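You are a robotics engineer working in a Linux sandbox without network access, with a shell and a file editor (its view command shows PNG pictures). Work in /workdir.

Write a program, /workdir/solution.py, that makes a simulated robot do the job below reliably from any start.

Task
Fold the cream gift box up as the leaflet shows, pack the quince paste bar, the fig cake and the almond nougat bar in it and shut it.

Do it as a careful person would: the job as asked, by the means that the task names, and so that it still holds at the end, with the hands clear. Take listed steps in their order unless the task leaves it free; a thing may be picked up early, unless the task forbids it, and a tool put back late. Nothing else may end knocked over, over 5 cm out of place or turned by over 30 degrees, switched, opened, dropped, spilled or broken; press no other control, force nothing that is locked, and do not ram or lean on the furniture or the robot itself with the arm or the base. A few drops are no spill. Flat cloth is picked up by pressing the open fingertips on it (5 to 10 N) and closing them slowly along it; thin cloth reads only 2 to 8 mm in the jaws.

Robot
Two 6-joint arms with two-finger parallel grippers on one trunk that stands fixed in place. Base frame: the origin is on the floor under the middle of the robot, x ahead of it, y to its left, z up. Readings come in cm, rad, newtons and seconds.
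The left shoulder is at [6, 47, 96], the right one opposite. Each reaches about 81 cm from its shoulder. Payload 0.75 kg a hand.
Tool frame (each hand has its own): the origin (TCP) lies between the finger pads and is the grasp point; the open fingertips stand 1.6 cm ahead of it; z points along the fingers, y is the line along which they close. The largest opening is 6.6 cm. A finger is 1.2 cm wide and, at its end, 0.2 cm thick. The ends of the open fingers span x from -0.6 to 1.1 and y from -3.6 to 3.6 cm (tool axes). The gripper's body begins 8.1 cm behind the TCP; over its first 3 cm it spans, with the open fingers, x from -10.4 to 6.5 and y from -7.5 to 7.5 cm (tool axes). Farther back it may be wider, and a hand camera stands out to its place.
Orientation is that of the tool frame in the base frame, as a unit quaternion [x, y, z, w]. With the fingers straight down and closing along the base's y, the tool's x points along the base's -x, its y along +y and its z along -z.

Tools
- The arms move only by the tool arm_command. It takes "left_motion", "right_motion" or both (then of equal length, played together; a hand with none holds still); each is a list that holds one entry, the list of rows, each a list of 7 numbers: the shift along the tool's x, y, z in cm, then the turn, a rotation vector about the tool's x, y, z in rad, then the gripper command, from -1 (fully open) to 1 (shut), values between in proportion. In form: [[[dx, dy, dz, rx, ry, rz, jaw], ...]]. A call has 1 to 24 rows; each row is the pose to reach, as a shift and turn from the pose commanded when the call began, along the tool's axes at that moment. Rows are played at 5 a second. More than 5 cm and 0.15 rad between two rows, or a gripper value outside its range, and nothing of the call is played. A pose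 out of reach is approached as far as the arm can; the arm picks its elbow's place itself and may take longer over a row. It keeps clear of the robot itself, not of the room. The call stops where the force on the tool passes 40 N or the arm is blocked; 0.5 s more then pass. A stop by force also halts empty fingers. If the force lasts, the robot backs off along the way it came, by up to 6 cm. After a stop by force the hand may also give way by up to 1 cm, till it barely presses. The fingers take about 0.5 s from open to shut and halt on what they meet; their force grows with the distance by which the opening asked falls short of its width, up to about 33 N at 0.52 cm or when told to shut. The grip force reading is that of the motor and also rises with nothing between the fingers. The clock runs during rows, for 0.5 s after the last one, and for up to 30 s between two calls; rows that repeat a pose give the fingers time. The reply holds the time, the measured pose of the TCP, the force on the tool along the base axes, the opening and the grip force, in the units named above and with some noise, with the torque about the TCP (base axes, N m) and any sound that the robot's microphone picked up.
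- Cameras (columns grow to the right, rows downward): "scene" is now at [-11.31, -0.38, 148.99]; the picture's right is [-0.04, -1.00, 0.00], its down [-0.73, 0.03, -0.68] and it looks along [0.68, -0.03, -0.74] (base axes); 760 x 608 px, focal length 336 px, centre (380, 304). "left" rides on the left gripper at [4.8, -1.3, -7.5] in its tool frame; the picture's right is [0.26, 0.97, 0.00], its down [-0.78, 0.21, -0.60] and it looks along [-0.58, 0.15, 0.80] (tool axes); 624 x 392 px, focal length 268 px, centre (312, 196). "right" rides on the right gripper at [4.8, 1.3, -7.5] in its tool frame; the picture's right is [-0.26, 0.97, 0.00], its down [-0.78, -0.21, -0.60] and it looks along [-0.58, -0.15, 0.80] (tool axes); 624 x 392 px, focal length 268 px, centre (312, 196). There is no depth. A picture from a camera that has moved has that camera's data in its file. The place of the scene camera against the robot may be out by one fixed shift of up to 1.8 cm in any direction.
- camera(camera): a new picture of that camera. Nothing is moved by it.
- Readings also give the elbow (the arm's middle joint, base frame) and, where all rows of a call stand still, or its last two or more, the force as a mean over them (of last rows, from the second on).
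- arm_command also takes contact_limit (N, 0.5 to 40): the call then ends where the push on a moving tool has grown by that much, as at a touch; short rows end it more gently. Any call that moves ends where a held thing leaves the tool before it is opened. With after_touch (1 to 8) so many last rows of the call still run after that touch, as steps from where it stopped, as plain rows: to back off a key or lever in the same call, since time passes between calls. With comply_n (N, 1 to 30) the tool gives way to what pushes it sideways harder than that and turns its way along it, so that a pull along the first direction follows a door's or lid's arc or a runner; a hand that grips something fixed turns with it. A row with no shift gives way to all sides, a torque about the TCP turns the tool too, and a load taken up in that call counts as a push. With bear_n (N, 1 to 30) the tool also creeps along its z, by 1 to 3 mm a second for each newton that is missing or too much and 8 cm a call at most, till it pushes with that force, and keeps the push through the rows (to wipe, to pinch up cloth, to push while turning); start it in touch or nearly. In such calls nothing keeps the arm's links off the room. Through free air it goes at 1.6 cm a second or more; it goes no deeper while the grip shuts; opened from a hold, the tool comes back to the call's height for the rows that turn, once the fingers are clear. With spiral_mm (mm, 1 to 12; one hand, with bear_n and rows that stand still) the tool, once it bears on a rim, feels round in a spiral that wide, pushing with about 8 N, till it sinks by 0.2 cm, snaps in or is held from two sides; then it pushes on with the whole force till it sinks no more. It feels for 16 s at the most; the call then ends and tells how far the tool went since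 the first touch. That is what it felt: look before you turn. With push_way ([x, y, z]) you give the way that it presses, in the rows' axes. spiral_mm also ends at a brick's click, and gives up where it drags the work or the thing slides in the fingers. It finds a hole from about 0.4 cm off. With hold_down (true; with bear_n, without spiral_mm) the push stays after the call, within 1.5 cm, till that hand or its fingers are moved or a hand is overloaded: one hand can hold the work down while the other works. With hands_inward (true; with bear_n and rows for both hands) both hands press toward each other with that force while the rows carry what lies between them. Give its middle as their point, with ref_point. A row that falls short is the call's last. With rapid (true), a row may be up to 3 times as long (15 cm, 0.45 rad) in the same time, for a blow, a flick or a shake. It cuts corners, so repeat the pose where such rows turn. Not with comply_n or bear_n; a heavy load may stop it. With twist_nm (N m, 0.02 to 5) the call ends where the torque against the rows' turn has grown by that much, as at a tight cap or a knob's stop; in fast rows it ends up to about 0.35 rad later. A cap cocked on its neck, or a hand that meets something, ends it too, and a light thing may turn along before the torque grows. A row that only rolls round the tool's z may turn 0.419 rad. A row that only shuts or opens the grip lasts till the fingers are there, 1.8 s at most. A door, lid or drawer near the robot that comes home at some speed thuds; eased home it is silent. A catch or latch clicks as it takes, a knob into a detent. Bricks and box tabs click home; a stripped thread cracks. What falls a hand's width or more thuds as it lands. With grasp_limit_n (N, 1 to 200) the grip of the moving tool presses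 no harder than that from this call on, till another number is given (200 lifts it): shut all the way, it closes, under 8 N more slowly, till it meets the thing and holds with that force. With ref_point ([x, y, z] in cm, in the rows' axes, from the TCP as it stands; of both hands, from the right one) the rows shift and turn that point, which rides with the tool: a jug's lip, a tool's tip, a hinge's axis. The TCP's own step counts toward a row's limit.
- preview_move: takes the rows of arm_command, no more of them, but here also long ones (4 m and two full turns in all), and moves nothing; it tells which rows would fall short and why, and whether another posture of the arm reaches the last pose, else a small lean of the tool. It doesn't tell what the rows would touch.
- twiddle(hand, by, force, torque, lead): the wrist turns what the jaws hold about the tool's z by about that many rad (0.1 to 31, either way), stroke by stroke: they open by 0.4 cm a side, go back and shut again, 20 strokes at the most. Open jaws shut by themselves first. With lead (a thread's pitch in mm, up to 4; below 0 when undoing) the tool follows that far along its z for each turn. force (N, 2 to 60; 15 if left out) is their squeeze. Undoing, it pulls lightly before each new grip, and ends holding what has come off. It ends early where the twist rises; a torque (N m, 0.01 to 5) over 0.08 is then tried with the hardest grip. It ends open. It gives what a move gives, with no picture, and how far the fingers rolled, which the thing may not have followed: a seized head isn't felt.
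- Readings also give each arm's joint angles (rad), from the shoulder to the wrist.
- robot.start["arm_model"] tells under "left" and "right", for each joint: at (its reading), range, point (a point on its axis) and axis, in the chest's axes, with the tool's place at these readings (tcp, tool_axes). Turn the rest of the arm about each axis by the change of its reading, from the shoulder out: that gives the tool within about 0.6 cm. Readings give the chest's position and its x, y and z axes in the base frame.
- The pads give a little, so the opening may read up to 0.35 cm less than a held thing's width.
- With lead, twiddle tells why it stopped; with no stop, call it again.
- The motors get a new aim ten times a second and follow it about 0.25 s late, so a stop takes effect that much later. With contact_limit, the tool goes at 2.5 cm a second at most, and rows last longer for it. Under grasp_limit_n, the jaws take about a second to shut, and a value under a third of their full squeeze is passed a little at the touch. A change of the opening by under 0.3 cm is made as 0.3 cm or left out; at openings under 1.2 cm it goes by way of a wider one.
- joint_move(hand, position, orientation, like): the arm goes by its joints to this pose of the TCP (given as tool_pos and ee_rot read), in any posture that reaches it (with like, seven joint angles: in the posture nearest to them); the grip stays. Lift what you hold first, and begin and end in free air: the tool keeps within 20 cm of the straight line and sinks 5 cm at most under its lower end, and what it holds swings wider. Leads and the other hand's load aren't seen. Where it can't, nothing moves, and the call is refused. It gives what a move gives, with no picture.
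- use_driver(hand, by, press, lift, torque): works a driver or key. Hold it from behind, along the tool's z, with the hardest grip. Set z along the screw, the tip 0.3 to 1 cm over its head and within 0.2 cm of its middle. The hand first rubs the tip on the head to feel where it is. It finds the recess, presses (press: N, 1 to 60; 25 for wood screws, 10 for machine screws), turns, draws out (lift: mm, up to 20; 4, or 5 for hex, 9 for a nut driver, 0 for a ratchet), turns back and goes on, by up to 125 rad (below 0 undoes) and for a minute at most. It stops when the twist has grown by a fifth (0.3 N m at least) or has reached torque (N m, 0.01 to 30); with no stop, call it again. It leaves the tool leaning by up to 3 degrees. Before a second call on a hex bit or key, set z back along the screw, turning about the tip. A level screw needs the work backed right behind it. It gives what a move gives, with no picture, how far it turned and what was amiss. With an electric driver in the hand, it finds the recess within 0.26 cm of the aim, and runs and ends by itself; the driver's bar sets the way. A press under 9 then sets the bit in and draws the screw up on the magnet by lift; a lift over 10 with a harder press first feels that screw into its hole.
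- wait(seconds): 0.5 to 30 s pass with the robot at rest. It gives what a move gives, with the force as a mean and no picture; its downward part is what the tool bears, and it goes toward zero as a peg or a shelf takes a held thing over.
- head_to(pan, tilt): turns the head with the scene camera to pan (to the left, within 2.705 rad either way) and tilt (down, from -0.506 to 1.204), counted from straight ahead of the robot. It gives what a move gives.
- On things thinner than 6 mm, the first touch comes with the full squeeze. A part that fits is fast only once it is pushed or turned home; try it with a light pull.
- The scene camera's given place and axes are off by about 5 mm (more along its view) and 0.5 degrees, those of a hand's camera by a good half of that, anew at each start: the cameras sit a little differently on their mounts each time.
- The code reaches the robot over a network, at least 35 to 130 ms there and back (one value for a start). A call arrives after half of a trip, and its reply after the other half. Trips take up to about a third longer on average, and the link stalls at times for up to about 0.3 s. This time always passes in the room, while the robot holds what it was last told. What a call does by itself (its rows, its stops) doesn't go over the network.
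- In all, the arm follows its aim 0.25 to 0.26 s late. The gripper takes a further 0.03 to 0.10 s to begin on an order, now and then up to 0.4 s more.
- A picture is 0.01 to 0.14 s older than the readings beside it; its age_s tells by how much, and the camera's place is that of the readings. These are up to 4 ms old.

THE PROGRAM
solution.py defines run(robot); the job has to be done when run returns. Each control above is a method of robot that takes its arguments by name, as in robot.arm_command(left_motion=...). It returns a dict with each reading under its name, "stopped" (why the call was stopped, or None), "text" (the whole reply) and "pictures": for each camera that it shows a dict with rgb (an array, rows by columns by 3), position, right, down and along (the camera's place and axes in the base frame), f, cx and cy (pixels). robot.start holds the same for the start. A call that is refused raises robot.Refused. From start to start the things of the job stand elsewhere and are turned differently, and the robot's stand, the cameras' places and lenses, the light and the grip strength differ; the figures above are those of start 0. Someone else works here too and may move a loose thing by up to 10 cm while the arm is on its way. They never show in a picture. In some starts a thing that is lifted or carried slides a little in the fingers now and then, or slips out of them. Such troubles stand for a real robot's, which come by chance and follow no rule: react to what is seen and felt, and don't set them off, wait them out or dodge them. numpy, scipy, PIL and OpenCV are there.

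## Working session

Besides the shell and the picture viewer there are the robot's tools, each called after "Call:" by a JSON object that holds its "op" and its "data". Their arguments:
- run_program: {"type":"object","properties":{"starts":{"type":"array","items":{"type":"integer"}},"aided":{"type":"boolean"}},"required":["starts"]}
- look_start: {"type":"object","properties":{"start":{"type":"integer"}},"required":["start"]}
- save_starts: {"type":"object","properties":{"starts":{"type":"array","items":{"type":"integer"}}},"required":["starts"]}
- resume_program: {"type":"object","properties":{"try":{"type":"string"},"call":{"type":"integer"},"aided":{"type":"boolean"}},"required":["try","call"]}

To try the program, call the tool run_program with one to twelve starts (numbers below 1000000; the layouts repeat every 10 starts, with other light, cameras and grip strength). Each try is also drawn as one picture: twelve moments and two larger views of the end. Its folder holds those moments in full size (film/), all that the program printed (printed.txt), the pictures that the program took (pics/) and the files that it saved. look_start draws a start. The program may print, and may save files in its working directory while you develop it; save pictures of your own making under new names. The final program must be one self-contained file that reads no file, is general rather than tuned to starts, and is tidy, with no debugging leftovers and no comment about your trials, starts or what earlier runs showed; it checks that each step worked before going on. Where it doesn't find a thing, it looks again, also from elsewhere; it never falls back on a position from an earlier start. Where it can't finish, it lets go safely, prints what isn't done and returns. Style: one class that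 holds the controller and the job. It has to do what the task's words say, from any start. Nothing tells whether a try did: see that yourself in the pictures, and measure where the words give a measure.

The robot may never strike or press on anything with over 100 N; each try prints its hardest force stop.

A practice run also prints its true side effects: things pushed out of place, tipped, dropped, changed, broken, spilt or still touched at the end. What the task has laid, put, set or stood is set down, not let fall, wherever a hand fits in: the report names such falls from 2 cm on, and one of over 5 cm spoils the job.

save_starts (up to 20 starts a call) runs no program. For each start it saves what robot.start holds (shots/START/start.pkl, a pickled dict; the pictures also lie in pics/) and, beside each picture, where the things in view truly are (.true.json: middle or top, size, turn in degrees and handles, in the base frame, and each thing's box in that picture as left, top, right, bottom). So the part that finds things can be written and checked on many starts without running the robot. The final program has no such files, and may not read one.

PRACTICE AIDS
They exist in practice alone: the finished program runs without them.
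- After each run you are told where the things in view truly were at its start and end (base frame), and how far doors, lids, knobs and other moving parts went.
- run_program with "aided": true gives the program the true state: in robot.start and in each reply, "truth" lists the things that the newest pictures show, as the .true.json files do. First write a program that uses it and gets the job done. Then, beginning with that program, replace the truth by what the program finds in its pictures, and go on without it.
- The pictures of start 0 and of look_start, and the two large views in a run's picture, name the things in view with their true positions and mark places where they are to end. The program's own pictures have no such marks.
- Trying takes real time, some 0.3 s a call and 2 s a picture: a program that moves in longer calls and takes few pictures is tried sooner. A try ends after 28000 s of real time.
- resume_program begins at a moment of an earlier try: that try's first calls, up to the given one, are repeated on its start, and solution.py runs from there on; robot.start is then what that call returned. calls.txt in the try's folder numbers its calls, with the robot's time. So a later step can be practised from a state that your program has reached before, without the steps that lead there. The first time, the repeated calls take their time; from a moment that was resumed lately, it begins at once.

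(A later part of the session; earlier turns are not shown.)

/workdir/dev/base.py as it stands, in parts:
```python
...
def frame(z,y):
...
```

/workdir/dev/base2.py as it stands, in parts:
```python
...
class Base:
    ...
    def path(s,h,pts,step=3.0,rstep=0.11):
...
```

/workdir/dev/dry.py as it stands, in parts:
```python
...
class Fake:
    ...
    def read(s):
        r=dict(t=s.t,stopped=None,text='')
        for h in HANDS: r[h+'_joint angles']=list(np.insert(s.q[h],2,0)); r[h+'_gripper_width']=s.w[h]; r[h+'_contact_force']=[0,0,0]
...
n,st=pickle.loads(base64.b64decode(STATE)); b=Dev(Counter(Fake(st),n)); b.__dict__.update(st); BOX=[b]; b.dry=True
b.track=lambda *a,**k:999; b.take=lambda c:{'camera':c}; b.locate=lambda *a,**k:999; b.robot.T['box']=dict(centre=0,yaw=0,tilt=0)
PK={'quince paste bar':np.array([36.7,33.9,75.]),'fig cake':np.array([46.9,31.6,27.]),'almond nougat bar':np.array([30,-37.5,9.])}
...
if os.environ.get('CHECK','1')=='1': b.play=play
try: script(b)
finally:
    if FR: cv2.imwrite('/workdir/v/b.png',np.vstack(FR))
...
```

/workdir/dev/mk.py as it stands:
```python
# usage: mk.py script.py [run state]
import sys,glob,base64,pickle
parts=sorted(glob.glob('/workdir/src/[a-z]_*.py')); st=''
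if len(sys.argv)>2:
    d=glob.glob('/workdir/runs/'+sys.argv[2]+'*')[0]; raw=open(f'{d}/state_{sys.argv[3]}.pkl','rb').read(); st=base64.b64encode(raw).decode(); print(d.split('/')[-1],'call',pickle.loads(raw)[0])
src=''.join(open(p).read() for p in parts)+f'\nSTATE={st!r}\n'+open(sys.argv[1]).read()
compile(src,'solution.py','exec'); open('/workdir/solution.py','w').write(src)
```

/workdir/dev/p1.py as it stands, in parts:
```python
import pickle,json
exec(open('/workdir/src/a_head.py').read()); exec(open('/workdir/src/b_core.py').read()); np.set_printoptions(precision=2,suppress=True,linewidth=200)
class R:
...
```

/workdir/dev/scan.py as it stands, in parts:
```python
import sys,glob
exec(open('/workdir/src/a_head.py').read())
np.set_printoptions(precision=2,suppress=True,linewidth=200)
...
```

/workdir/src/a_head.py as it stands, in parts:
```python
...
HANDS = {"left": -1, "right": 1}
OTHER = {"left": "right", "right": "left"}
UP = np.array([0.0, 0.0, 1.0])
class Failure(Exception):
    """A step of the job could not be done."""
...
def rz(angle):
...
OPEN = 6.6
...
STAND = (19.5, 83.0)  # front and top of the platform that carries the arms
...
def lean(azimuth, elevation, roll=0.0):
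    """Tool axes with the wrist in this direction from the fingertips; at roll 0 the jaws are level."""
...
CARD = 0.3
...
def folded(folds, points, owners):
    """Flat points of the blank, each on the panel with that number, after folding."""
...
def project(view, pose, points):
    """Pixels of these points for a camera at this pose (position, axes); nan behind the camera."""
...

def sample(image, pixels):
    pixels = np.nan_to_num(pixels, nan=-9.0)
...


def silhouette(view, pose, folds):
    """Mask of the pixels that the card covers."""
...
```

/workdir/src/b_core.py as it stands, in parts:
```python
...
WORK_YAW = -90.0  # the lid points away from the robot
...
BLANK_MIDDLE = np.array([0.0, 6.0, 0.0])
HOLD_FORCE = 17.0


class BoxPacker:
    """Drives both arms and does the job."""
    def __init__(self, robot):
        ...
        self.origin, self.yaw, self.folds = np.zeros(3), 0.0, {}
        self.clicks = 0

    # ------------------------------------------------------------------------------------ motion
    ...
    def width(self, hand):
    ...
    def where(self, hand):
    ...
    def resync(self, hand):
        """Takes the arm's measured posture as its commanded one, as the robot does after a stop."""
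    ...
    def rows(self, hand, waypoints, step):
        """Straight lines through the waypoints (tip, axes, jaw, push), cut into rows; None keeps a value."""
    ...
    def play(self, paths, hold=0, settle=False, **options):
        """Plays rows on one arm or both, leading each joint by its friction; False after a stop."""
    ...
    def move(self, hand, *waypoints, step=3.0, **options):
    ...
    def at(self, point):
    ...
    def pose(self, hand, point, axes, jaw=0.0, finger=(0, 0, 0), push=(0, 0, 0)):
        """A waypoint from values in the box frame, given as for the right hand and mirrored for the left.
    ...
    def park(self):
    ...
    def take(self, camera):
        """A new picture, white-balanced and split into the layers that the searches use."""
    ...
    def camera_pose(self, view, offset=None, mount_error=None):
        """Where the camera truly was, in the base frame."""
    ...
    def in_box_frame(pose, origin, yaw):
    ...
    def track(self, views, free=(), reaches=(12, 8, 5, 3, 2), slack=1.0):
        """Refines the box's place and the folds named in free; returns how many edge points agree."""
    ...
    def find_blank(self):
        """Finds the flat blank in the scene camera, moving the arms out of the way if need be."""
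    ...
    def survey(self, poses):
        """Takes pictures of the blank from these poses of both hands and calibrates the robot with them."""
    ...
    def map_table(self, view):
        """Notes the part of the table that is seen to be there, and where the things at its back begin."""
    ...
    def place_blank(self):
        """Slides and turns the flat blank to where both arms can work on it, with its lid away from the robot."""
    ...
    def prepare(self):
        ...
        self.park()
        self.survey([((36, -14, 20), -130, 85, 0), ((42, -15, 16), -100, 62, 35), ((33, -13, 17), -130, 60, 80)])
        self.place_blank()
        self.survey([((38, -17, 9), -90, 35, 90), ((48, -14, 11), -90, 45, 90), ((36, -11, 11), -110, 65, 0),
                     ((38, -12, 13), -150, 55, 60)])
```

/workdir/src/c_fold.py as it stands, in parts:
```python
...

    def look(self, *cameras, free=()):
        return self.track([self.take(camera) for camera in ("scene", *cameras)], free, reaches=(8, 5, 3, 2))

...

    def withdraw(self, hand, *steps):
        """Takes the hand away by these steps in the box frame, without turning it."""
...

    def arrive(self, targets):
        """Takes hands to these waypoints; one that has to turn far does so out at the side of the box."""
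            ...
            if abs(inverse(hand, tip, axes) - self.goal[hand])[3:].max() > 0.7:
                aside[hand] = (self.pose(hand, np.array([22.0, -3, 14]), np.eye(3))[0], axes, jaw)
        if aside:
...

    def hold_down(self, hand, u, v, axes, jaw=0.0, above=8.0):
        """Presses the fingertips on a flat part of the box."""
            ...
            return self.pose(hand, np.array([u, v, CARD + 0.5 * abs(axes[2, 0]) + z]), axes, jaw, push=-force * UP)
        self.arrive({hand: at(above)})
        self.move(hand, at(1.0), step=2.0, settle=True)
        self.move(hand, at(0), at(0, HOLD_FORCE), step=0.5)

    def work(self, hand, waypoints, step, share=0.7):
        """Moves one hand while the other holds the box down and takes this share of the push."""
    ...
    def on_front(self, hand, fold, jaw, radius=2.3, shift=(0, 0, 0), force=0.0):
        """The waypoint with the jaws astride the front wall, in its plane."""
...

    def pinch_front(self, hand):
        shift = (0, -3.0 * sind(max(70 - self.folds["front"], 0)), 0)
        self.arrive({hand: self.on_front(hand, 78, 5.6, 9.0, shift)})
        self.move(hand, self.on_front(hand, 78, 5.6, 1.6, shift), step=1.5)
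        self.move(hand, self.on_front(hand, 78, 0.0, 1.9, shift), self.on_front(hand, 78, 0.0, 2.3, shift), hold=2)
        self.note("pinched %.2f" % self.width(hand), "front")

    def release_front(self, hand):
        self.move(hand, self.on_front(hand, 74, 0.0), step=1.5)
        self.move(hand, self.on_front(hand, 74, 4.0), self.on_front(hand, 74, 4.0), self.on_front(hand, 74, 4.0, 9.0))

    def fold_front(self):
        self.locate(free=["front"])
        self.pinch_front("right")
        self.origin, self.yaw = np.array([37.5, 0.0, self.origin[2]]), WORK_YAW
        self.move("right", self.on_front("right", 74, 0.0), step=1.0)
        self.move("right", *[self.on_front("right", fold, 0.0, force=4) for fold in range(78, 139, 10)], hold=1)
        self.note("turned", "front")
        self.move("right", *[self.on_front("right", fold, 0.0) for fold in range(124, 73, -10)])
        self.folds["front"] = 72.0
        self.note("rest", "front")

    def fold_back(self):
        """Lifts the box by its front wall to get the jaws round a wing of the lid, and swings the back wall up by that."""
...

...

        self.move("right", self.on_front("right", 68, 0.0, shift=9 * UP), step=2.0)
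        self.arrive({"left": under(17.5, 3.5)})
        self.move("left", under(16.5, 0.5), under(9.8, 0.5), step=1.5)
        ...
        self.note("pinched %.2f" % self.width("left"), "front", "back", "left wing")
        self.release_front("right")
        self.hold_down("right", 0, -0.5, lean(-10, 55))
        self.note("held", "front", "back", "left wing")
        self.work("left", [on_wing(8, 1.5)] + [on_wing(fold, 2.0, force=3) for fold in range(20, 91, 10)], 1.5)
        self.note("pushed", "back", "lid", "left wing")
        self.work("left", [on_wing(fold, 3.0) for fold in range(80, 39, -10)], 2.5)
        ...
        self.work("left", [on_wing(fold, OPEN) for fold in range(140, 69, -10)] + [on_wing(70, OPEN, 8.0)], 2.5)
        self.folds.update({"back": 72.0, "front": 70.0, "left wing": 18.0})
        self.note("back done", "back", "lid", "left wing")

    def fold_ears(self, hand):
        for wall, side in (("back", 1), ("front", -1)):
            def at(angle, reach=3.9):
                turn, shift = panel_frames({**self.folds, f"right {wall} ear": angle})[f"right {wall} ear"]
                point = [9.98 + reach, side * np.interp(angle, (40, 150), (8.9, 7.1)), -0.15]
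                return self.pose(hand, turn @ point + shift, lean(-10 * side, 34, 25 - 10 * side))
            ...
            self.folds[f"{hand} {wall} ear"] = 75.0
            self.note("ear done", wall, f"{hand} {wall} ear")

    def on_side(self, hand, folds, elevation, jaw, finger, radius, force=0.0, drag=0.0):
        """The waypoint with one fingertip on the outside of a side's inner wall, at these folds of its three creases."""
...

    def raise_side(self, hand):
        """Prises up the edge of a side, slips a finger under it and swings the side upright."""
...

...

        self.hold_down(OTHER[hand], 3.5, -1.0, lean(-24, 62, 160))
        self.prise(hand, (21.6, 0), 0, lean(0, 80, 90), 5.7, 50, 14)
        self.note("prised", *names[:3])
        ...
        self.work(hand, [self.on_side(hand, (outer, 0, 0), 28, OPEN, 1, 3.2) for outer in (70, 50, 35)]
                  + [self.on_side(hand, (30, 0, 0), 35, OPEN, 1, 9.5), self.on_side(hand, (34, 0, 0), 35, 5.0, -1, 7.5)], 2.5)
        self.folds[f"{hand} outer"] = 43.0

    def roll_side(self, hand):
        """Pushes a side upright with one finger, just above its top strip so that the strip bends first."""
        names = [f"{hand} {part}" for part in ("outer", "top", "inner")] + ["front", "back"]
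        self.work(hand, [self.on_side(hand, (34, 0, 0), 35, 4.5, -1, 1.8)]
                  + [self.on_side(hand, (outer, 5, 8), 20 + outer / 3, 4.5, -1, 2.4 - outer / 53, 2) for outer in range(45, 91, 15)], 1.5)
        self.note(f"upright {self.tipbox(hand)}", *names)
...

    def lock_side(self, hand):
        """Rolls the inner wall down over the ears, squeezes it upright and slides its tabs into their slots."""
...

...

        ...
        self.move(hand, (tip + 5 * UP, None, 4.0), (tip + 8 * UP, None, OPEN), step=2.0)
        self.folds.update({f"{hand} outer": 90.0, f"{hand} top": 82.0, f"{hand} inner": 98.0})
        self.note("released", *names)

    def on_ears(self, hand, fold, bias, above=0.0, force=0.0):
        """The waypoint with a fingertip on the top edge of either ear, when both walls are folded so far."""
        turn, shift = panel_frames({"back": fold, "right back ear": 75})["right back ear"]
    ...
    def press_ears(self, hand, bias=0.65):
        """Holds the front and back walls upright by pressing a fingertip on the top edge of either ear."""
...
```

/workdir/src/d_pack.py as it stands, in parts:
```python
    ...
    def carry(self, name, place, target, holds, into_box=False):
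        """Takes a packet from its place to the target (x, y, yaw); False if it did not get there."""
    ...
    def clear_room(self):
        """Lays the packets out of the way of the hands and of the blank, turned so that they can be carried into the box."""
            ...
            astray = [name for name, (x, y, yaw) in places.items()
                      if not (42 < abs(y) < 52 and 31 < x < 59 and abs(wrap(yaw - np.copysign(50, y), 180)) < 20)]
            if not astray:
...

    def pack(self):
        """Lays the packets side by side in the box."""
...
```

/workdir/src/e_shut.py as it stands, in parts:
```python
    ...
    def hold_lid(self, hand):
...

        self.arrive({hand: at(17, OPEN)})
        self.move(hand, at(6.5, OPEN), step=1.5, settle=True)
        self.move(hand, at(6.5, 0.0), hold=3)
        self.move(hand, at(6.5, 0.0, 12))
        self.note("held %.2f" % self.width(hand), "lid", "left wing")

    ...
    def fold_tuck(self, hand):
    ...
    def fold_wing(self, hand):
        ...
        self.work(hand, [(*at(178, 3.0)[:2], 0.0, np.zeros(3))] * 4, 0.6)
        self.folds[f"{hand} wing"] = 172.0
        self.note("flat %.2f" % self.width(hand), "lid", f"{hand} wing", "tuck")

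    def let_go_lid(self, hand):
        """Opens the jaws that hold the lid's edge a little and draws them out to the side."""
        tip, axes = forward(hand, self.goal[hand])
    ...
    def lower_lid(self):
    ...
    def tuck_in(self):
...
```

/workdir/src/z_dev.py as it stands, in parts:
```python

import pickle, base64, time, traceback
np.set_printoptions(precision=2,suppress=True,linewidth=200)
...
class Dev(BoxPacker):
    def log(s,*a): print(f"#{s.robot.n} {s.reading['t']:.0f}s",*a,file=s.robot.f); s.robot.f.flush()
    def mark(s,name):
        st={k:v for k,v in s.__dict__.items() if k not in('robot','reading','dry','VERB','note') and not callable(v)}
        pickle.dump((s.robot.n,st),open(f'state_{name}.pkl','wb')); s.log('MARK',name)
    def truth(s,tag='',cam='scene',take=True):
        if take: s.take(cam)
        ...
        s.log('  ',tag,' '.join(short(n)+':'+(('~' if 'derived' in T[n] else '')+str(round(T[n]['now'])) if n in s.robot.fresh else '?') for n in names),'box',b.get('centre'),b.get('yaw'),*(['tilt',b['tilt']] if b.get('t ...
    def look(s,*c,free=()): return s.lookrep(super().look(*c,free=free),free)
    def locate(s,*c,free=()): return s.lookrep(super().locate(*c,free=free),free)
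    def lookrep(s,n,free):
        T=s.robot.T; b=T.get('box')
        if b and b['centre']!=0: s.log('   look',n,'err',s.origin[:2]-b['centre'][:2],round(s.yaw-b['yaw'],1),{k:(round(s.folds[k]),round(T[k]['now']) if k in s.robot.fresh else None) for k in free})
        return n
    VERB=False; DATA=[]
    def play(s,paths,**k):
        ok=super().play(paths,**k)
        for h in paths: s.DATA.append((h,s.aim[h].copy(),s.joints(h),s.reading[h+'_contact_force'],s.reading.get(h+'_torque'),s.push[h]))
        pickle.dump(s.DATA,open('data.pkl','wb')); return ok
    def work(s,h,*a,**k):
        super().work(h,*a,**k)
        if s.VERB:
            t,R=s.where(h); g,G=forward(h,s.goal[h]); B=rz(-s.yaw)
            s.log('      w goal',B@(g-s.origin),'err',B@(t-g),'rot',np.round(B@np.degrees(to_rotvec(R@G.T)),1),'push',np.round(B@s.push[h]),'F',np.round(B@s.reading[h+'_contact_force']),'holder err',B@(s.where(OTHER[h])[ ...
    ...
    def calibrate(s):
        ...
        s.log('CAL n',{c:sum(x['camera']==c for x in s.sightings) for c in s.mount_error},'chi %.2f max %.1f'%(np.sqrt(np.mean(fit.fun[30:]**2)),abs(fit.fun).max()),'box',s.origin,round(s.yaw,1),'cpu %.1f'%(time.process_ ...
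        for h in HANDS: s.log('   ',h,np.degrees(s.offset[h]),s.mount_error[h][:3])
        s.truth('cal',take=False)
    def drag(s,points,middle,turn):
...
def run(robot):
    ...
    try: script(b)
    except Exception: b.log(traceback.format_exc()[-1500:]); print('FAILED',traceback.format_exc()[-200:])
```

View /workdir/v/b.png

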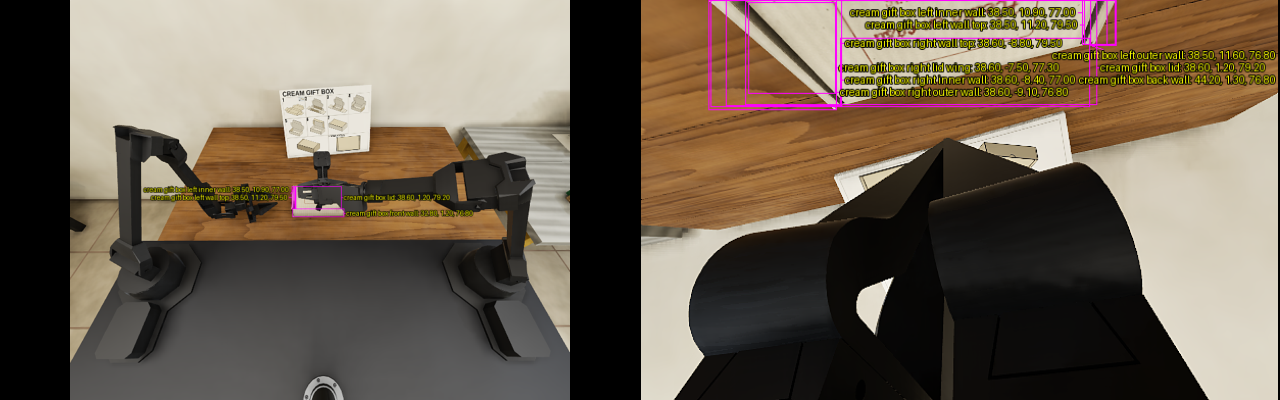

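```bash
cd /workdir && cp -r src /tmp/src_057 && python3 - <<'E'
s=open('src/b_core.py').read()
s=s.replace('''HOLD_FORCE = 17.0
''','''HOLD_FORCE = 17.0
WORK_X = 37.5  # where the middle of the box stands while it is folded up
ASIDE = np.array([22.0, -3.0, 15.0])  # where a hand is clear of the box, in the box frame
''')
s=s.replace('''        self.survey([((36, -14, 20), -130, 85, 0), ((42, -15, 16), -100, 62, 35), ((33, -13, 17), -130, 60, 80)])
        self.place_blank()
''','''        self.survey([((36, -14, 20), -130, 85, 0), ((42, -15, 16), -100, 62, 35), ((33, -13, 17), -130, 60, 80)])
        self.map_table(self.find_blank())
        self.mark("surveyed")
        self.clear_room()
        self.mark("cleared")
        self.place_blank()
''')
s=s.replace("self.clicks = 0\n","self.clicks, self.latched = 0, set()\n")
open('src/b_core.py','w').write(s)

s=open('src/c_fold.py').read()
a=s.index('    def look'); b=s.index('    def withdraw')
s=s[:a]+'''    def outline_in(self, view, folds):
        return silhouette(view, self.in_box_frame(self.camera_pose(view), self.origin, self.yaw), {**self.folds, **folds})

    def look(self, *cameras, free=()):
        """Makes sure, just before a hand touches it, that the box is still in its place, and refines that."""
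        views = [self.take(camera) for camera in ("scene", *cameras)]
        inside = cv2.erode(self.outline_in(views[0], {}), np.ones((5, 5), np.uint8))
        bare, card = ((views[0][key] * inside).sum() for key in ("wood", "card"))
        self.bare = bare / (bare + card + 1)
        if bare > 0.12 * (bare + card) + 40:
            raise Failure("the box has moved")
        return self.track(views, free, reaches=(8, 5, 3, 2))

    def locate(self, view):
        """Finds the box in the scene camera after it may have been pushed some way from where it was."""
        camera, margin, best = self.camera_pose(view), 60, None
        for turn in range(-45, 46, 3):
            mask = silhouette(view, self.in_box_frame(camera, self.origin, self.yaw + turn), self.folds)
            grown = cv2.dilate(mask, np.ones((7, 7), np.uint8))
            x, y, w, h = cv2.boundingRect(grown)
            shape = np.float32(grown)[y:y + h, x:x + w] - 2 * mask[y:y + h, x:x + w]
            wood = np.pad(view["wood"], margin)[y:y + h + 2 * margin, x:x + w + 2 * margin]
            _, score, _, corner = cv2.minMaxLoc(cv2.matchTemplate(wood, shape, cv2.TM_CCORR))
            if best is None or score > best[0]:
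                best = (score, turn, np.array(corner) - margin)
        pixel = project(view, camera, self.origin) + best[2]
        self.origin, self.yaw = on_plane(view, camera, pixel, self.origin[2]), self.yaw + best[1]
        self.track([view], reaches=(5, 4, 3, 2))

    def evidence(self, view):
        """For each pixel, how much it speaks for the box being there: card where the table should be, or wood."""
        pixels = np.dstack(np.mgrid[:view["card"].shape[0], :view["card"].shape[1]][::-1])
        x, y, _ = np.moveaxis(on_plane(view, self.camera_pose(view), pixels, self.origin[2]), -1, 0)
        scale = 1.0 if view["camera"] == "scene" else 0.25
        return scale * (view["card"] * ((x > STAND[0]) & (x < self.far - 1) & (abs(y) < 40)) - view["wood"])

    def inspect(self, *names):
        """Looks at the box with all three cameras, and measures where it is and how far these creases are folded."""
        self.arrive({hand: self.pose(hand, ASIDE, lean(0, 85), OPEN) for hand in HANDS})
        views = [self.take(camera) for camera in ("scene", *HANDS)]
        self.keep(views, names)
        signs, expected = [self.evidence(view) for view in views], dict(self.folds)
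        for _ in range(2):
            self.locate(views[0])
            for name in names:
                self.folds[name] = float(max(range(0, 121, 4), key=lambda fold: sum(
                    (self.outline_in(view, {name: fold}) * sign).sum() for view, sign in zip(views, signs))
                    - 0.5 * abs(fold - expected.get(name, 0))))
        self.track(views, names, reaches=(8, 5, 3, 2))

'''+s[b:]
s=s.replace("self.pose(hand, np.array([22.0, -3, 14]), np.eye(3))[0]","self.pose(hand, ASIDE, np.eye(3))[0]")
s=s.replace('''        self.arrive({hand: at(above)})
''','''        self.arrive({hand: at(above)})
        self.look()
''')
s=s.replace('''        self.move(hand, self.on_front(hand, 78, 5.6, 1.6, shift), step=1.5)
''','''        self.look()
        self.move(hand, self.on_front(hand, 78, 5.6, 1.6, shift), step=1.5)
''')
s=s.replace('''        self.note("pinched %.2f" % self.width(hand), "front")

''','''        self.note("pinched %.2f" % self.width(hand), "front")
        self.check_pinch(hand)
        self.origin, self.yaw = np.array([WORK_X, 0.0, self.origin[2]]), WORK_YAW
        self.move(hand, self.on_front(hand, 74, 0.0), step=1.0)

''')
s=s.replace('''    def pinch_front(self, hand):
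''','''    def check_pinch(self, hand, layers=1):
        if self.width(hand) < (layers - 0.75) * CARD:
            raise Failure(f"the {hand} hand has missed the card")

    def pinch_front(self, hand):
        """Takes the box by its front wall and sets it square in front of the robot."""
''')
a=s.index('    def fold_front'); b=s.index('    def fold_back')
s=s[:a]+'''    def fold_front(self):
        """Bends the front wall far past upright, so that it springs back to nearly that."""
        self.pinch_front("right")
        self.move("right", *[self.on_front("right", fold, 0.0, force=4) for fold in range(78, 139, 10)], hold=1)
        self.note("turned", "front")
        self.move("right", *[self.on_front("right", fold, 0.0) for fold in range(124, 73, -10)])
        self.release_front("right")
        self.folds["front"] = 70.0

'''+s[b:]
s=s.replace('''        self.move("right", self.on_front("right", 68, 0.0, shift=9 * UP), step=2.0)
''','''        self.pinch_front("right")
        self.move("right", self.on_front("right", 68, 0.0, shift=9 * UP), step=2.0)
''')
s=s.replace('''        self.release_front("right")
        self.hold_down("right", 0, -0.5, lean(-10, 55))
''','''        self.release_front("right")
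        self.check_pinch("left")
        self.folds.update({"back": 8.0, "left wing": 30.0})
        self.hold_down("right", 0, -0.5, lean(-10, 55))
''')
s=s.replace('''        self.folds.update({"back": 72.0, "front": 70.0, "left wing": 18.0})
        self.note("back done", "back", "lid", "left wing")
''','''        self.folds.update({"back": 72.0, "left wing": 18.0})
        self.note("back done", "back", "lid", "left wing")
        self.withdraw("right", (0, 0, 8))
''')
s=s.replace('''    def fold_ears(self, hand):
        for wall, side in (("back", 1), ("front", -1)):
''','''    def fold_ears(self, hand):
        """Pushes the ears on one side far inward, while the other hand holds the box down by its flat side."""
        self.hold_down(OTHER[hand], 14.0, 0.0, lean(0, 45), OPEN)
        for wall, side in (("back", 1), ("front", -1)):
''')
s=s.replace('''            self.note("ear done", wall, f"{hand} {wall} ear")
''','''        self.withdraw(OTHER[hand], (0, 0, 8))
''')
s=s.replace('''        self.hold_down(OTHER[hand], 3.5, -1.0, lean(-24, 62, 160))
        self.prise''','''        self.hold_floor(OTHER[hand])
        self.prise''')
s=s.replace('''    def raise_side(self, hand):''','''    def hold_floor(self, hand):
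        self.hold_down(hand, 3.5, -1.0, lean(-24, 62, 160))

    def raise_side(self, hand):''')
s=s.replace('''                  + [self.on_side(hand, (30, 0, 0), 35, OPEN, 1, 9.5), self.on_side(hand, (34, 0, 0), 35, 5.0, -1, 7.5)], 2.5)
        self.folds[f"{hand} outer"] = 43.0
''','''                  + [self.on_side(hand, (30, 0, 0), 35, OPEN, 1, 9.5)], 2.5)
        self.folds[f"{hand} outer"] = 43.0
        self.withdraw(OTHER[hand], (2, -1, 9))
        self.withdraw(hand, (0, 0, 6))
''')
s=s.replace('''        self.work(hand, [self.on_side(hand, (34, 0, 0), 35, 4.5, -1, 1.8)]
''','''        start = (min(self.folds[f"{hand} outer"] - 9, 34), 0, 0)
        self.arrive({hand: self.on_side(hand, start, 35, 4.5, -1, 9.5)})
        self.work(hand, [self.on_side(hand, start, 35, 4.5, -1, 1.8)]
''')
s=s.replace('''        self.folds.update({f"{hand} outer": 90.0, f"{hand} top": 82.0, f"{hand} inner": 98.0})
        self.note("released", *names)
''','''        self.folds.update({f"{hand} outer": 90.0, f"{hand} top": 82.0, f"{hand} inner": 98.0})
        self.note("released", *names)
        if self.clicks >= 2:
            self.latched.add(hand)
''')
s+='''
    def close_side(self, hand):
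        """Rolls a side over the ears and latches it; for the first one, the other hand holds the walls upright."""
        holder = OTHER[hand]
        self.hold_floor(holder)
        self.roll_side(hand)
        if holder not in self.latched:
            self.withdraw(holder, (2, -1, 9))
            self.press_ears(holder)
        self.lock_side(hand)
        self.withdraw(holder, (0, -1, 9))
        self.folds.update(front=88.0, back=88.0)
'''
open('src/c_fold.py','w').write(s)

s=open('src/a_head.py').read()
s=s.replace('''def sample(image, pixels):''','''def on_plane(view, pose, pixels, height):
    """The points at this height that these pixels show; far away for pixels above the horizon."""
    rays = (pixels - view["centre"]) / view["f"] @ pose[1][:, :2].T + pose[1][:, 2]
    return pose[0] + rays * (height - pose[0][2]) / np.minimum(rays[..., 2:], -1e-3)


def sample(image, pixels):''')
open('src/a_head.py','w').write(s)

s=open('src/d_pack.py').read()
a=s.index('    def pack(self)')
s=s[:a]+'''    def in_box(self, place):
        """A place on the table as u and v in the box frame."""
        return (rz(-self.yaw) @ np.array([*(place - self.origin)[:2], 0.0]))[:2]

    def pack(self):
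        """Lays the packets side by side in the box."""
        for _ in range(9):
            self.park()
            places = self.clear_room()
            self.locate(self.take("scene"))
            packed = {name: self.in_box(place) for name, place in places.items() if self.holds(place)}
            if len(packed) == len(places):
                return
            name = max(set(places) - set(packed), key=lambda name: places[name][1])
            slot = next(u for u in SLOTS if all(abs(u - other[0]) > 2.7 for other in packed.values()))
            target = np.array([*self.at([slot, 0.35, 0])[:2], self.yaw + 90])
            self.carry(name, places[name], target, [rz(-90) @ lean(-90, 75, 180)], into_box=True)
            self.withdraw("left" if places[name][1] > 0 else "right", (16, -3, 2))
        raise Failure("the packets could not all be packed")
'''
s=s.replace('''    def pack(self):''','''    def holds(self, place):
        return (abs(self.in_box(place)) < (9.5, 5.5)).all()

    def pack(self):''')
s=s.replace('''                      if not (42 < abs(y)''','''                      if not (len(self.latched) == 2 and self.holds(places[name])) and not (42 < abs(y)''')
open('src/d_pack.py','w').write(s)
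s=open('src/b_core.py').read()
s=s.replace('ASIDE =','SLOTS = (-5.4, 0.0, 5.4)  # u of the packets in the box\nASIDE =')
open('src/b_core.py','w').write(s)

s=open('src/e_shut.py').read()
s=s.replace('''        self.move(hand, at(6.5, OPEN), step=1.5, settle=True)
        self.move(hand, at(6.5, 0.0), hold=3)
''','''        self.look()
        self.move(hand, at(6.5, OPEN), step=1.5, settle=True)
        self.move(hand, at(6.5, 0.0), hold=3)
        self.check_pinch(hand)
''')
s=s.replace('''        self.folds[f"{hand} wing"] = 172.0
        self.note("flat %.2f" % self.width(hand), "lid", f"{hand} wing", "tuck")
''','''        self.folds[f"{hand} wing"] = 172.0
        self.note("flat %.2f" % self.width(hand), "lid", f"{hand} wing", "tuck")
        self.check_pinch(hand, 2)
        self.move(hand, (None, None, None, -12 * UP))
''')
s+='''
    def shut(self):
        self.hold_lid("left")
        self.fold_tuck("right")
        self.fold_wing("right")
        self.let_go_lid("left")
        self.fold_wing("left")
        self.lower_lid()
        self.mark("half")
        self.tuck_in()
        self.withdraw("left", (4, 0, 8))
'''
open('src/e_shut.py','w').write(s)
open('src/f_job.py','w').write('''
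    # --------------------------------------------------------------------------------------- job

    def back_off(self):
        """Lets go of whatever the hands touch and draws them back along their fingers, then upward."""
        paths = {}
        for hand in HANDS:
            self.resync(hand)
            tip, axes = self.where(hand)
            jaw = min(self.width(hand) + 1.5, OPEN)
            for back in (8, 5, 2, 0):
                try:
                    paths[hand] = self.rows(hand, [(tip, axes, jaw), (tip,), (tip - back * axes[:, 2],),
                                                   (tip - back * axes[:, 2] + back * UP,)], 1.5)
                    break
                except OutOfReach:
                    continue
        self.play(paths, grasp_limit_n=200)

    def achieve(self, goal, done, step, *creases):
        """Does a step, looks at these creases and repeats the step until the goal is reached."""
        for _ in range(2):
            if done():
                return
            try:
                step()
            except Failure as trouble:
                print(f"{goal}: {trouble}")
                self.back_off()
            self.inspect(*creases)
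            self.mark(goal)
        if not done():
            raise Failure(f"{goal} is not done")

    def bend(self, goal, least, step, *creases):
        self.achieve(goal, lambda: all(self.folds.get(name, 0) > least for name in creases), step, *creases)

    def fold_up(self):
        self.bend("raising the front wall", 22, self.raise_front, "front")
        self.bend("folding the front wall", 54, self.fold_front, "front")
        self.bend("folding the back wall", 50, self.fold_back, "back")
        for hand in HANDS:
            self.bend(f"folding the {hand} ears", 45, lambda: self.fold_ears(hand), f"{hand} front ear", f"{hand} back ear")
        for hand in HANDS:
            self.bend(f"raising the {hand} side", 22, lambda: self.raise_side(hand), f"{hand} outer")
            self.achieve(f"latching the {hand} side", lambda: hand in self.latched, lambda: self.close_side(hand),
                         f"{hand} outer", "front", "back")
''')
s=open('src/z_dev.py').read()
s=s.replace('''    def mark(s,name):
''','''    def mark(s,name):
        name=name.replace('the ','').replace(' ','_')
        while os.path.exists(f'state_{name}.pkl') and not getattr(s,'dry',0): name+='+'
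''').replace("import pickle,","import os, pickle,")
a=s.index('    def look(s'); b=s.index('    VERB=False')
s=s[:a]+'''    def look(s,*c,free=()):
        o=s.origin
        try: n=super().look(*c,free=free)
        except Failure: s.truth('MOVED bare %.2f'%s.bare,take=False); raise
        if s.bare>0.04 or np.linalg.norm(s.origin-o)>0.5: s.report('look bare %.2f shift %.1f'%(s.bare,np.linalg.norm(s.origin-o)),free)
        return n
    def keep(s,views,names):
        if getattr(s,'dry',0): return
        st={k:s.__dict__[k] for k in('origin','yaw','folds','offset','mount_error','far')}
        pickle.dump(([{k:(np.uint8(v.clip(0,255)) if k in('red','green','blue','card','wood') else v) for k,v in w.items()} for w in views],names,st,{n:s.robot.T[n] for n in s.robot.fresh}),open(f'insp_{s.robot.n}.pkl','wb'))
    def inspect(s,*names): super().inspect(*names); s.report('INSPECT',names)
    def report(s,tag,free):
        T=s.robot.T; b=T.get('box')
        if b and b['centre']!=0: s.log('  ',tag,'at',s.origin[:2].round(1),'err',s.origin[:2]-b['centre'][:2],round(s.yaw-b['yaw'],1),' '.join(f"{short(k)}:{s.folds.get(k,0):.0f}/{round(T[k]['now']) if k in s.robot.fresh else '?'}" for k in s.folds if k in free or k in s.robot.fresh and abs(T[k]['now']-s.folds[k])>7))
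'''+s[b:]
s=s.replace("        for h in HANDS: s.log('   ',h,np.degrees(s.offset[h]),s.mount_error[h][:3])\n","")
s=s.replace("        pickle.dump(s.DATA,open('data.pkl','wb')); return ok","        return ok")
s=s.replace("    try: script(b)\n","    b.__dict__.setdefault('latched',set())\n    import builtins; globals()['print']=lambda *a,**k: builtins.print(*a,**k) if k else b.log('PRINT',*a)\n    try: script(b)\n")
s=s.replace("b.log(traceback.format_exc()[-1500:]); print('FAILED',traceback.format_exc()[-200:])","b.log('FAILED',traceback.format_exc()[-700:])")
open('src/z_dev.py','w').write(s)
s=open('dev/dry.py').read()
s=s.replace("b.track=lambda *a,**k:999;","b.look=lambda *a,**k:999; b.check_pinch=lambda *a:0; b.inspect=lambda *a:b.arrive({h:b.pose(h,ASIDE,lean(0,85),OPEN) for h in HANDS}); b.track=lambda *a,**k:999;")
s=s.replace("r=dict(t=s.t,stopped=None,text='')","r=dict(t=s.t,stopped=None,text='heard: click')")
open('dev/dry.py','w').write(s)
E
cat > dev/s20.py <<'E'
def script(b):
    b.fold_up(); b.pack(); b.mark('packed'); b.inspect('lid'); b.shut(); b.inspect('lid'); b.park()
E
cat > dev/full.py <<'E'
def script(b):
    b.prepare(); b.mark('ready'); b.fold_up(); b.pack(); b.mark('packed'); b.inspect('lid'); b.shut(); b.inspect('lid','tuck'); b.park(); b.note('END','lid','tuck','left wing','right wing')
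E
python3 dev/mk.py dev/s20.py 016_start7 ready && PARKED=2 ONLY='JOINT|d405|rail|cam|body|platform|R\..*L\.|L\..*R\.' python3 dev/dry.py | cut -c1-200 | tail -60
```

```text
016_start7 call 47
#58 raise_front/prise 14 L.d405|R.rail:1.6@13
#59 raise_front/prise 6 L.d405|R.rail:1.6@1
#116 achieve/fold_back 6 JOINT|right:pitch0.26,tw0.38,roll0.22,sh0.53@0
#163 <lambda>/fold_ears 28 L.rail|left wing:0.6@27
#195 <lambda>/fold_ears 28 R.cam|right front ear:0.7@27
#268 close_side/lock_side 6 R.rail|right wing:-0.6@1 R.rail|lid:-0.5@1 R.rail|tuck:-0.3@1 L.d405|tuck:0.5@5
#272 close_side/lock_side 13 R.rail|right wing:-0.6@1 R.rail|lid:-0.5@1 R.rail|tuck:-0.3@1 L.d405|tuck:0.5@1 L.rail|R.d405:0.6@9 L.d405|lid:0.4@12
#276 close_side/lock_side 2 R.rail|right wing:-0.6@1 R.rail|lid:-0.5@1 R.rail|tuck:-0.3@1 L.d405|left wing:0.4@1 L.d405|lid:0.4@1 L.rail|R.d405:1.4@1
#277 close_side/lock_side 1 R.rail|right wing:-0.6@0 R.rail|lid:-0.5@0 R.rail|tuck:-0.3@0 L.d405|left wing:0.3@0 L.d405|lid:0.4@0 L.rail|R.d405:1.5@0
#281 close_side/lock_side 2 R.rail|right wing:-0.6@1 R.rail|lid:-0.5@1 R.rail|tuck:-0.3@1 L.d405|left wing:0.3@1 L.d405|lid:0.5@1 L.d405|tuck:0.8@1
#282 close_side/lock_side 1 R.rail|right wing:-0.6@0 R.rail|lid:-0.5@0 R.rail|tuck:-0.3@0 L.d405|left wing:0.3@0 L.d405|lid:0.5@0 L.d405|tuck:0.8@0
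#286 close_side/lock_side 3 R.rail|right wing:-0.6@1 R.rail|lid:-0.5@1 R.rail|tuck:-0.3@1 L.d405|left wing:0.1@2 L.d405|lid:0.4@1 L.rail|R.d405:1.5@1
#290 close_side/lock_side 3 R.rail|right wing:-0.6@1 R.rail|lid:-0.5@1 R.rail|tuck:-0.3@1 L.d405|left wing:0.2@1 L.d405|lid:0.5@1 L.rail|R.d405:1.5@1
#291 close_side/lock_side 5 R.rail|right wing:-0.6@1 R.rail|lid:-0.5@1 R.rail|tuck:-0.3@1 L.d405|tuck:0.5@1 L.rail|R.d405:1.5@1
#295 close_side/withdraw 9 R.rail|right wing:-0.6@1 R.rail|lid:-0.5@1 R.rail|tuck:-0.3@1 L.rail|R.d405:1.5@1
#303 hold_floor/hold_down 4 L.rail|left wing:0.6@3
#304 hold_floor/hold_down 6 L.rail|left wing:0.6@1
#305 prise/arrive 1 L.rail|left wing:0.6@0
#306 prise/arrive 15 L.rail|left wing:0.6@1
#307 prise/arrive 4 L.rail|left wing:0.6@1
#308 raise_side/prise 3 L.rail|left wing:0.6@1
#309 raise_side/prise 14 L.rail|left wing:0.6@1
#310 raise_side/prise 22 L.rail|left wing:0.6@1
#311 raise_side/prise 7 L.rail|left wing:0.6@1
#315 raise_side/arrive 3 L.rail|left wing:0.6@1
#316 raise_side/arrive 9 L.rail|left wing:0.6@1
#317 raise_side/arrive 3 L.rail|left wing:0.6@1
#318 <lambda>/raise_side 2 L.rail|left wing:0.6@1
#319 <lambda>/raise_side 11 L.rail|left wing:0.6@1
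#320 <lambda>/raise_side 18 L.rail|left wing:0.6@1
#324 <lambda>/raise_side 8 L.rail|left wing:0.6@1
#325 raise_side/withdraw 8 L.rail|left wing:0.6@1
#335 hold_floor/hold_down 4 L.rail|left wing:0.6@3
#336 hold_floor/hold_down 6 L.rail|left wing:0.6@1
#337 roll_side/arrive 1 L.rail|left wing:0.6@0
#338 roll_side/arrive 16 L.rail|left wing:0.6@1
#339 roll_side/arrive 3 L.rail|left wing:0.6@1
#340 close_side/roll_side 14 L.rail|left wing:0.6@1
#344 close_side/roll_side 9 L.rail|left wing:0.6@1
#345 close_side/roll_side 1 L.rail|left wing:0.6@0
#349 close_side/lock_side 6 L.rail|left wing:0.6@1 R.d405|tuck:0.8@3
#353 close_side/lock_side 13 L.rail|left wing:0.6@1 R.d405|tuck:0.7@3 R.d405|lid:0.6@12 R.d405|right wing:0.7@11
#357 close_side/lock_side 2 L.rail|left wing:0.6@1 R.d405|lid:0.6@1 R.d405|right wing:0.7@1
#358 close_side/lock_side 1 L.rail|left wing:0.6@0 R.d405|lid:0.6@0 R.d405|right wing:0.7@0
#362 close_side/lock_side 2 L.rail|left wing:0.6@1 R.d405|right wing:0.7@1 R.d405|lid:0.7@1
#363 close_side/lock_side 1 L.rail|left wing:0.6@0 R.d405|right wing:0.7@0 R.d405|lid:0.7@0
#367 close_side/lock_side 3 L.rail|left wing:0.6@1 R.d405|right wing:0.7@1 R.d405|lid:0.7@1
#371 close_side/lock_side 3 L.rail|left wing:0.6@1 R.d405|lid:0.6@1 R.d405|right wing:0.7@1
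#372 close_side/lock_side 5 L.rail|left wing:0.6@1 R.d405|tuck:0.8@1
#376 close_side/withdraw 8 L.rail|left wing:0.6@1
#464 shut/fold_tuck 9 R.rail|tuck:0.3@8 R.d405|tuck:0.6@8
dry ok, calls 495 time 701
```

```bash
cd /workdir && python3 dev/mk.py dev/full.py && nproc
```

```text
2
```

Call:
{"op": "run_program", "data": {"starts": [0,3,8], "aided": true}}

```text
start 0: the program ran to its end; ended at 269 s after 173 calls; force stops 0; side effects: none; picture: runs/058_start0/film.png
truly, at the start (base frame, cm): cream gift box middle [48.4, -1.8, 74.1], turned 120.0 degrees; quince paste bar middle [39.9, 30.3, 75.0], turned 85.0 degrees; cream gift box inside top [48.1, -2.0, 74.3], turned 120.0 degrees; fig cake middle [51.2, 41.6, 75.0], turned -37.0 degrees; almond nougat bar middle [66.9, -39.6, 75.0], turned 100.0 degrees; cream gift box right lid wing middle [28.3, -0.7, 74.1], turned to 0.0 degrees (shut 90.0, open 0.0); cream gift box lid middle [34.1, -10.2, 74.1], turned to -0.0 degrees (shut 90.0, open 0.0); cream gift box tuck flap middle [27.3, -14.2, 74.1], turned to -0.0 degrees (shut 90.0, open 0.0); cream gift box right inner wall middle [38.9, 14.5, 74.1], turned to 0.0 degrees (shut 90.0, open 0.0); cream gift box right wall top middle [40.3, 12.0, 74.1], turned to 0.0 degrees (shut 90.0, open 0.0); cream gift box right back ear middle [35.0, 4.8, 74.1], turned to 0.0 degrees (shut 90.0, open 0.0); cream gift box back wall middle [41.2, -6.1, 74.1], turned to -0.0 degrees (shut 90.0, open 0.0); cream gift box right outer wall middle [41.8, 9.4, 74.1], turned to 0.0 degrees (shut 90.0, open 0.0); cream gift box right front ear middle [49.2, 13.2, 74.1], turned to -0.0 degrees (shut 90.0, open 0.0); cream gift box left lid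 wing middle [39.6, -19.9, 74.1], turned to 0.0 degrees (shut 90.0, open 0.0); cream gift box left back ear middle [47.6, -16.8, 74.1], turned to 0.0 degrees (shut 90.0, open 0.0)
truly, at the end (base frame, cm): cream gift box middle [37.2, -0.1, 74.2], turned -91.0 degrees; quince paste bar middle [39.1, 45.8, 75.0], turned 49.0 degrees; cream gift box inside top [37.6, -0.1, 74.3], turned -91.0 degrees; fig cake middle [50.4, 46.2, 75.0], turned 49.0 degrees; almond nougat bar middle [55.4, -45.8, 75.0], turned 130.0 degrees; cream gift box right inner wall middle [37.0, -19.0, 74.2], turned to 0.1 degrees (shut 90.0, open 0.0); cream gift box right front ear middle [30.9, -12.5, 76.7], turned to 7.6 degrees (shut 90.0, open 0.0); cream gift box left inner wall middle [37.5, 18.8, 74.2], turned to 0.0 degrees (shut 90.0, open 0.0); cream gift box left front ear middle [30.8, 12.5, 76.6], turned to -1.3 degrees (shut 90.0, open 0.0); cream gift box right wall top middle [37.0, -16.1, 74.2], turned to 1.3 degrees (shut 90.0, open 0.0); cream gift box left wall top middle [37.4, 15.9, 74.2], turned to 0.2 degrees (shut 90.0, open 0.0); cream gift box right outer wall middle [37.0, -13.1, 74.2], turned to -0.1 degrees (shut 90.0, open 0.0); cream gift box left outer wall middle [37.4, 12.9, 74.2], turned to 0.3 degrees (shut 90.0, open 0.0); cream gift box right back ear middle [45.3, -12.7, 74.2], turned to 0.1 degrees (shut 90.0, open 0.0); cream gift box left back ear middle [45.7, 12.3, 74.2], turned to 1.2 degrees (shut 90.0, open 0.0); cream gift box front wall middle [30.7, 0.0, 76.7], turned to 72.8 degrees (shut 90.0, open 0.0)
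truly, parts that move: cream gift box right lid wing turns from 90 (shut) to 0 (open) degrees: 0 at the start, 0 to 0 on the way, 0 at the end; cream gift box lid turns from 90 (shut) to 0 (open) degrees: -0 at the start, -0.3 to 0.4 on the way, -0 at the end; cream gift box tuck flap turns from 90 (shut) to 0 (open) degrees: -0 at the start, -0.1 to 0.1 on the way, 0 at the end; cream gift box right inner wall turns from 90 (shut) to 0 (open) degrees: 0 at the start, -3.7 to 0.1 on the way, 0.1 at the end; cream gift box right wall top turns from 90 (shut) to 0 (open) degrees: 0 at the start, -3.6 to 1.3 on the way, 1.3 at the end; cream gift box right back ear turns from 90 (shut) to 0 (open) degrees: 0 at the start, 0 to 0.1 on the way, 0.1 at the end; cream gift box back wall turns from 90 (shut) to 0 (open) degrees: -0 at the start, -0 to 0.7 on the way, 0.1 at the end; cream gift box right outer wall turns from 90 (shut) to 0 (open) degrees: 0 at the start, -0.9 to 0.3 on the way, -0.1 at the end

start 3: the program ran to its end; ended at 207 s after 106 calls; force stops 0; side effects: none; picture: runs/058_start3/film.png
truly, at the start (base frame, cm): cream gift box middle [30.9, 16.6, 74.1], turned -117.0 degrees; quince paste bar middle [55.2, 33.1, 75.0], turned -3.0 degrees; cream gift box inside top [31.3, 16.5, 74.3], turned -117.0 degrees; fig cake middle [33.7, 40.4, 75.0], turned 36.0 degrees; almond nougat bar middle [23.1, -28.1, 75.0], turned 67.0 degrees; cream gift box right back ear middle [32.6, 1.7, 74.1], turned to 0.0 degrees (shut 90.0, open 0.0); cream gift box right wall top middle [23.7, 2.4, 74.1], turned to 0.0 degrees (shut 90.0, open 0.0); cream gift box right outer wall middle [25.0, 5.0, 74.1], turned to -0.0 degrees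 (shut 90.0, open 0.0); cream gift box right inner wall middle [22.4, -0.2, 74.1], turned to 0.0 degrees (shut 90.0, open 0.0); cream gift box right lid wing middle [40.9, -0.9, 74.1], turned to 0.0 degrees (shut 90.0, open 0.0); cream gift box back wall middle [38.4, 12.8, 74.1], turned to -0.0 degrees (shut 90.0, open 0.0); cream gift box left inner wall middle [39.4, 33.5, 74.1], turned to 0.0 degrees (shut 90.0, open 0.0); cream gift box left wall top middle [38.1, 30.9, 74.1], turned to 0.0 degrees (shut 90.0, open 0.0); cream gift box lid middle [45.8, 9.1, 74.1], turned to -0.0 degrees (shut 90.0, open 0.0); cream gift box left outer wall middle [36.8, 28.2, 74.1], turned to -0.0 degrees (shut 90.0, open 0.0); cream gift box left front ear middle [29.2, 31.5, 74.1], turned to -0.0 degrees (shut 90.0, open 0.0)
truly, at the end (base frame, cm): cream gift box middle [30.9, 16.6, 74.1], turned -117.0 degrees; quince paste bar middle [55.3, 45.7, 75.0], turned 50.0 degrees; cream gift box inside top [31.3, 16.5, 74.3], turned -117.0 degrees; fig cake middle [33.7, 46.1, 75.0], turned 50.0 degrees; almond nougat bar middle [23.1, -28.1, 75.0], turned 67.0 degrees; cream gift box left front ear middle [29.2, 31.5, 74.1], turned to -0.0 degrees (shut 90.0, open 0.0); cream gift box left inner wall middle [39.4, 33.5, 74.1], turned to 0.0 degrees (shut 90.0, open 0.0); cream gift box left wall top middle [38.1, 30.9, 74.1], turned to 0.0 degrees (shut 90.0, open 0.0); cream gift box left outer wall middle [36.8, 28.2, 74.1], turned to -0.0 degrees (shut 90.0, open 0.0); cream gift box front wall middle [23.4, 20.4, 74.1], turned to 0.0 degrees (shut 90.0, open 0.0); cream gift box left back ear middle [43.9, 24.1, 74.1], turned to 0.0 degrees (shut 90.0, open 0.0); cream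 gift box back wall middle [38.4, 12.8, 74.1], turned to -0.0 degrees (shut 90.0, open 0.0); cream gift box left lid wing middle [50.9, 19.0, 74.1], turned to 0.0 degrees (shut 90.0, open 0.0); cream gift box right outer wall middle [25.0, 5.0, 74.1], turned to -0.0 degrees (shut 90.0, open 0.0)
truly, parts that move: cream gift box right back ear turns from 90 (shut) to 0 (open) degrees: 0 at the start, 0 to 0 on the way, 0 at the end; cream gift box right wall top turns from 90 (shut) to 0 (open) degrees: 0 at the start, 0 to 0 on the way, 0 at the end; cream gift box right outer wall turns from 90 (shut) to 0 (open) degrees: -0 at the start, -0 to -0 on the way, -0 at the end; cream gift box right inner wall turns from 90 (shut) to 0 (open) degrees: 0 at the start, 0 to 0 on the way, 0 at the end; cream gift box right lid wing turns from 90 (shut) to 0 (open) degrees: 0 at the start, 0 to 0 on the way, 0 at the end; cream gift box back wall turns from 90 (shut) to 0 (open) degrees: -0 at the start, -0 to -0 on the way, -0 at the end; cream gift box left inner wall turns from 90 (shut) to 0 (open) degrees: 0 at the start, 0 to 0 on the way, 0 at the end; cream gift box left wall top turns from 90 (shut) to 0 (open) degrees: 0 at the start, 0 to 0 on the way, 0 at the end

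start 8: the program ran to its end; ended at 893 s after 564 calls; force stops 8, the hardest at 42 N; side effects: gift lid is still touched; gift left dust is still touched; picture: runs/058_start8/film.png
truly, at the start (base frame, cm): cream gift box middle [35.8, -1.9, 74.1], turned -126.0 degrees; quince paste bar middle [28.2, 29.0, 75.0], turned -36.0 degrees; cream gift box inside top [36.2, -2.1, 74.3], turned -126.0 degrees; fig cake middle [62.7, 31.8, 75.0], turned -33.0 degrees; almond nougat bar middle [37.6, -28.0, 75.0], turned 18.0 degrees; cream gift box right back ear middle [35.2, -16.9, 74.1], turned to 0.0 degrees (shut 90.0, open 0.0); cream gift box right lid wing middle [43.0, -20.7, 74.1], turned to 0.0 degrees (shut 90.0, open 0.0); cream gift box back wall middle [42.7, -6.8, 74.1], turned to -0.0 degrees (shut 90.0, open 0.0); cream gift box right outer wall middle [28.3, -12.4, 74.1], turned to -0.0 degrees (shut 90.0, open 0.0); cream gift box lid middle [49.4, -11.6, 74.1], turned to -0.0 degrees (shut 90.0, open 0.0); cream gift box right wall top middle [26.5, -14.9, 74.1], turned to 0.0 degrees (shut 90.0, open 0.0); cream gift box right inner wall middle [24.8, -17.2, 74.1], turned to 0.0 degrees (shut 90.0, open 0.0); cream gift box left inner wall middle [46.9, 13.5, 74.1], turned to 0.0 degrees (shut 90.0, open 0.0); cream gift box left wall top middle [45.2, 11.1, 74.1], turned to 0.0 degrees (shut 90.0, open 0.0); cream gift box tuck flap middle [55.7, -16.2, 74.1], turned to -0.0 degrees (shut 90.0, open 0.0); cream gift box left front ear middle [36.4, 13.1, 74.1], turned to -0.0 degrees (shut 90.0, open 0.0)
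truly, at the end (base frame, cm): cream gift box middle [36.3, 2.0, 74.1], turned -87.0 degrees; quince paste bar middle [36.3, 7.4, 75.3], turned 3.0 degrees; cream gift box inside top [36.7, 2.0, 74.3], turned -87.0 degrees; fig cake middle [36.6, 2.7, 75.3], turned -179.0 degrees; almond nougat bar middle [37.1, -2.9, 75.3], turned 3.0 degrees; cream gift box left lid wing middle [41.2, 13.4, 85.2], turned to 8.1 degrees (shut 90.0, open 0.0); cream gift box lid middle [42.0, 2.3, 85.0], turned to -0.1 degrees (shut 90.0, open 0.0); cream gift box left wall top middle [35.8, 12.0, 79.5], turned to 80.5 degrees (shut 90.0, open 0.0); cream gift box tuck flap middle [42.1, 2.3, 92.9], turned to 0.0 degrees (shut 90.0, open 0.0); cream gift box left back ear middle [39.0, 12.2, 76.7], turned to 89.5 degrees (shut 90.0, open 0.0); cream gift box left inner wall middle [35.8, 11.6, 77.0], turned to 98.6 degrees (shut 90.0, open 0.0); cream gift box left outer wall middle [35.8, 12.3, 76.8], turned to 89.6 degrees (shut 90.0, open 0.0); cream gift box back wall middle [42.0, 2.3, 76.8], turned to 89.9 degrees (shut 90.0, open 0.0); cream gift box left front ear middle [32.5, 11.8, 76.7], turned to 89.5 degrees (shut 90.0, open 0.0); cream gift box right lid wing middle [42.7, -8.8, 85.2], turned to -1.4 degrees (shut 90.0, open 0.0); cream gift box right wall top middle [36.8, -8.0, 79.5], turned to 80.2 degrees (shut 90.0, open 0.0)
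truly, parts that move: cream gift box right back ear turns from 90 (shut) to 0 (open) degrees: 0 at the start, -6 to 157.2 on the way, 89.5 at the end; cream gift box right lid wing turns from 90 (shut) to 0 (open) degrees: 0 at the start, -1.5 to 0 on the way, -1.4 at the end; cream gift box back wall turns from 90 (shut) to 0 (open) degrees: -0 at the start, -0 to 89.9 on the way, 89.9 at the end; cream gift box right outer wall turns from 90 (shut) to 0 (open) degrees: -0 at the start, -0.1 to 90.5 on the way, 89.5 at the end; cream gift box lid turns from 90 (shut) to 0 (open) degrees: -0 at the start, -1.6 to 7.7 on the way, -0.1 at the end; cream gift box right wall top turns from 90 (shut) to 0 (open) degrees: 0 at the start, 0 to 98.8 on the way, 80.2 at the end; cream gift box right inner wall turns from 90 (shut) to 0 (open) degrees: 0 at the start, 0 to 109.4 on the way, 98.9 at the end; cream gift box left inner wall turns from 90 (shut) to 0 (open) degrees: 0 at the start, -16.8 to 110.2 on the way, 98.6 at the end
```

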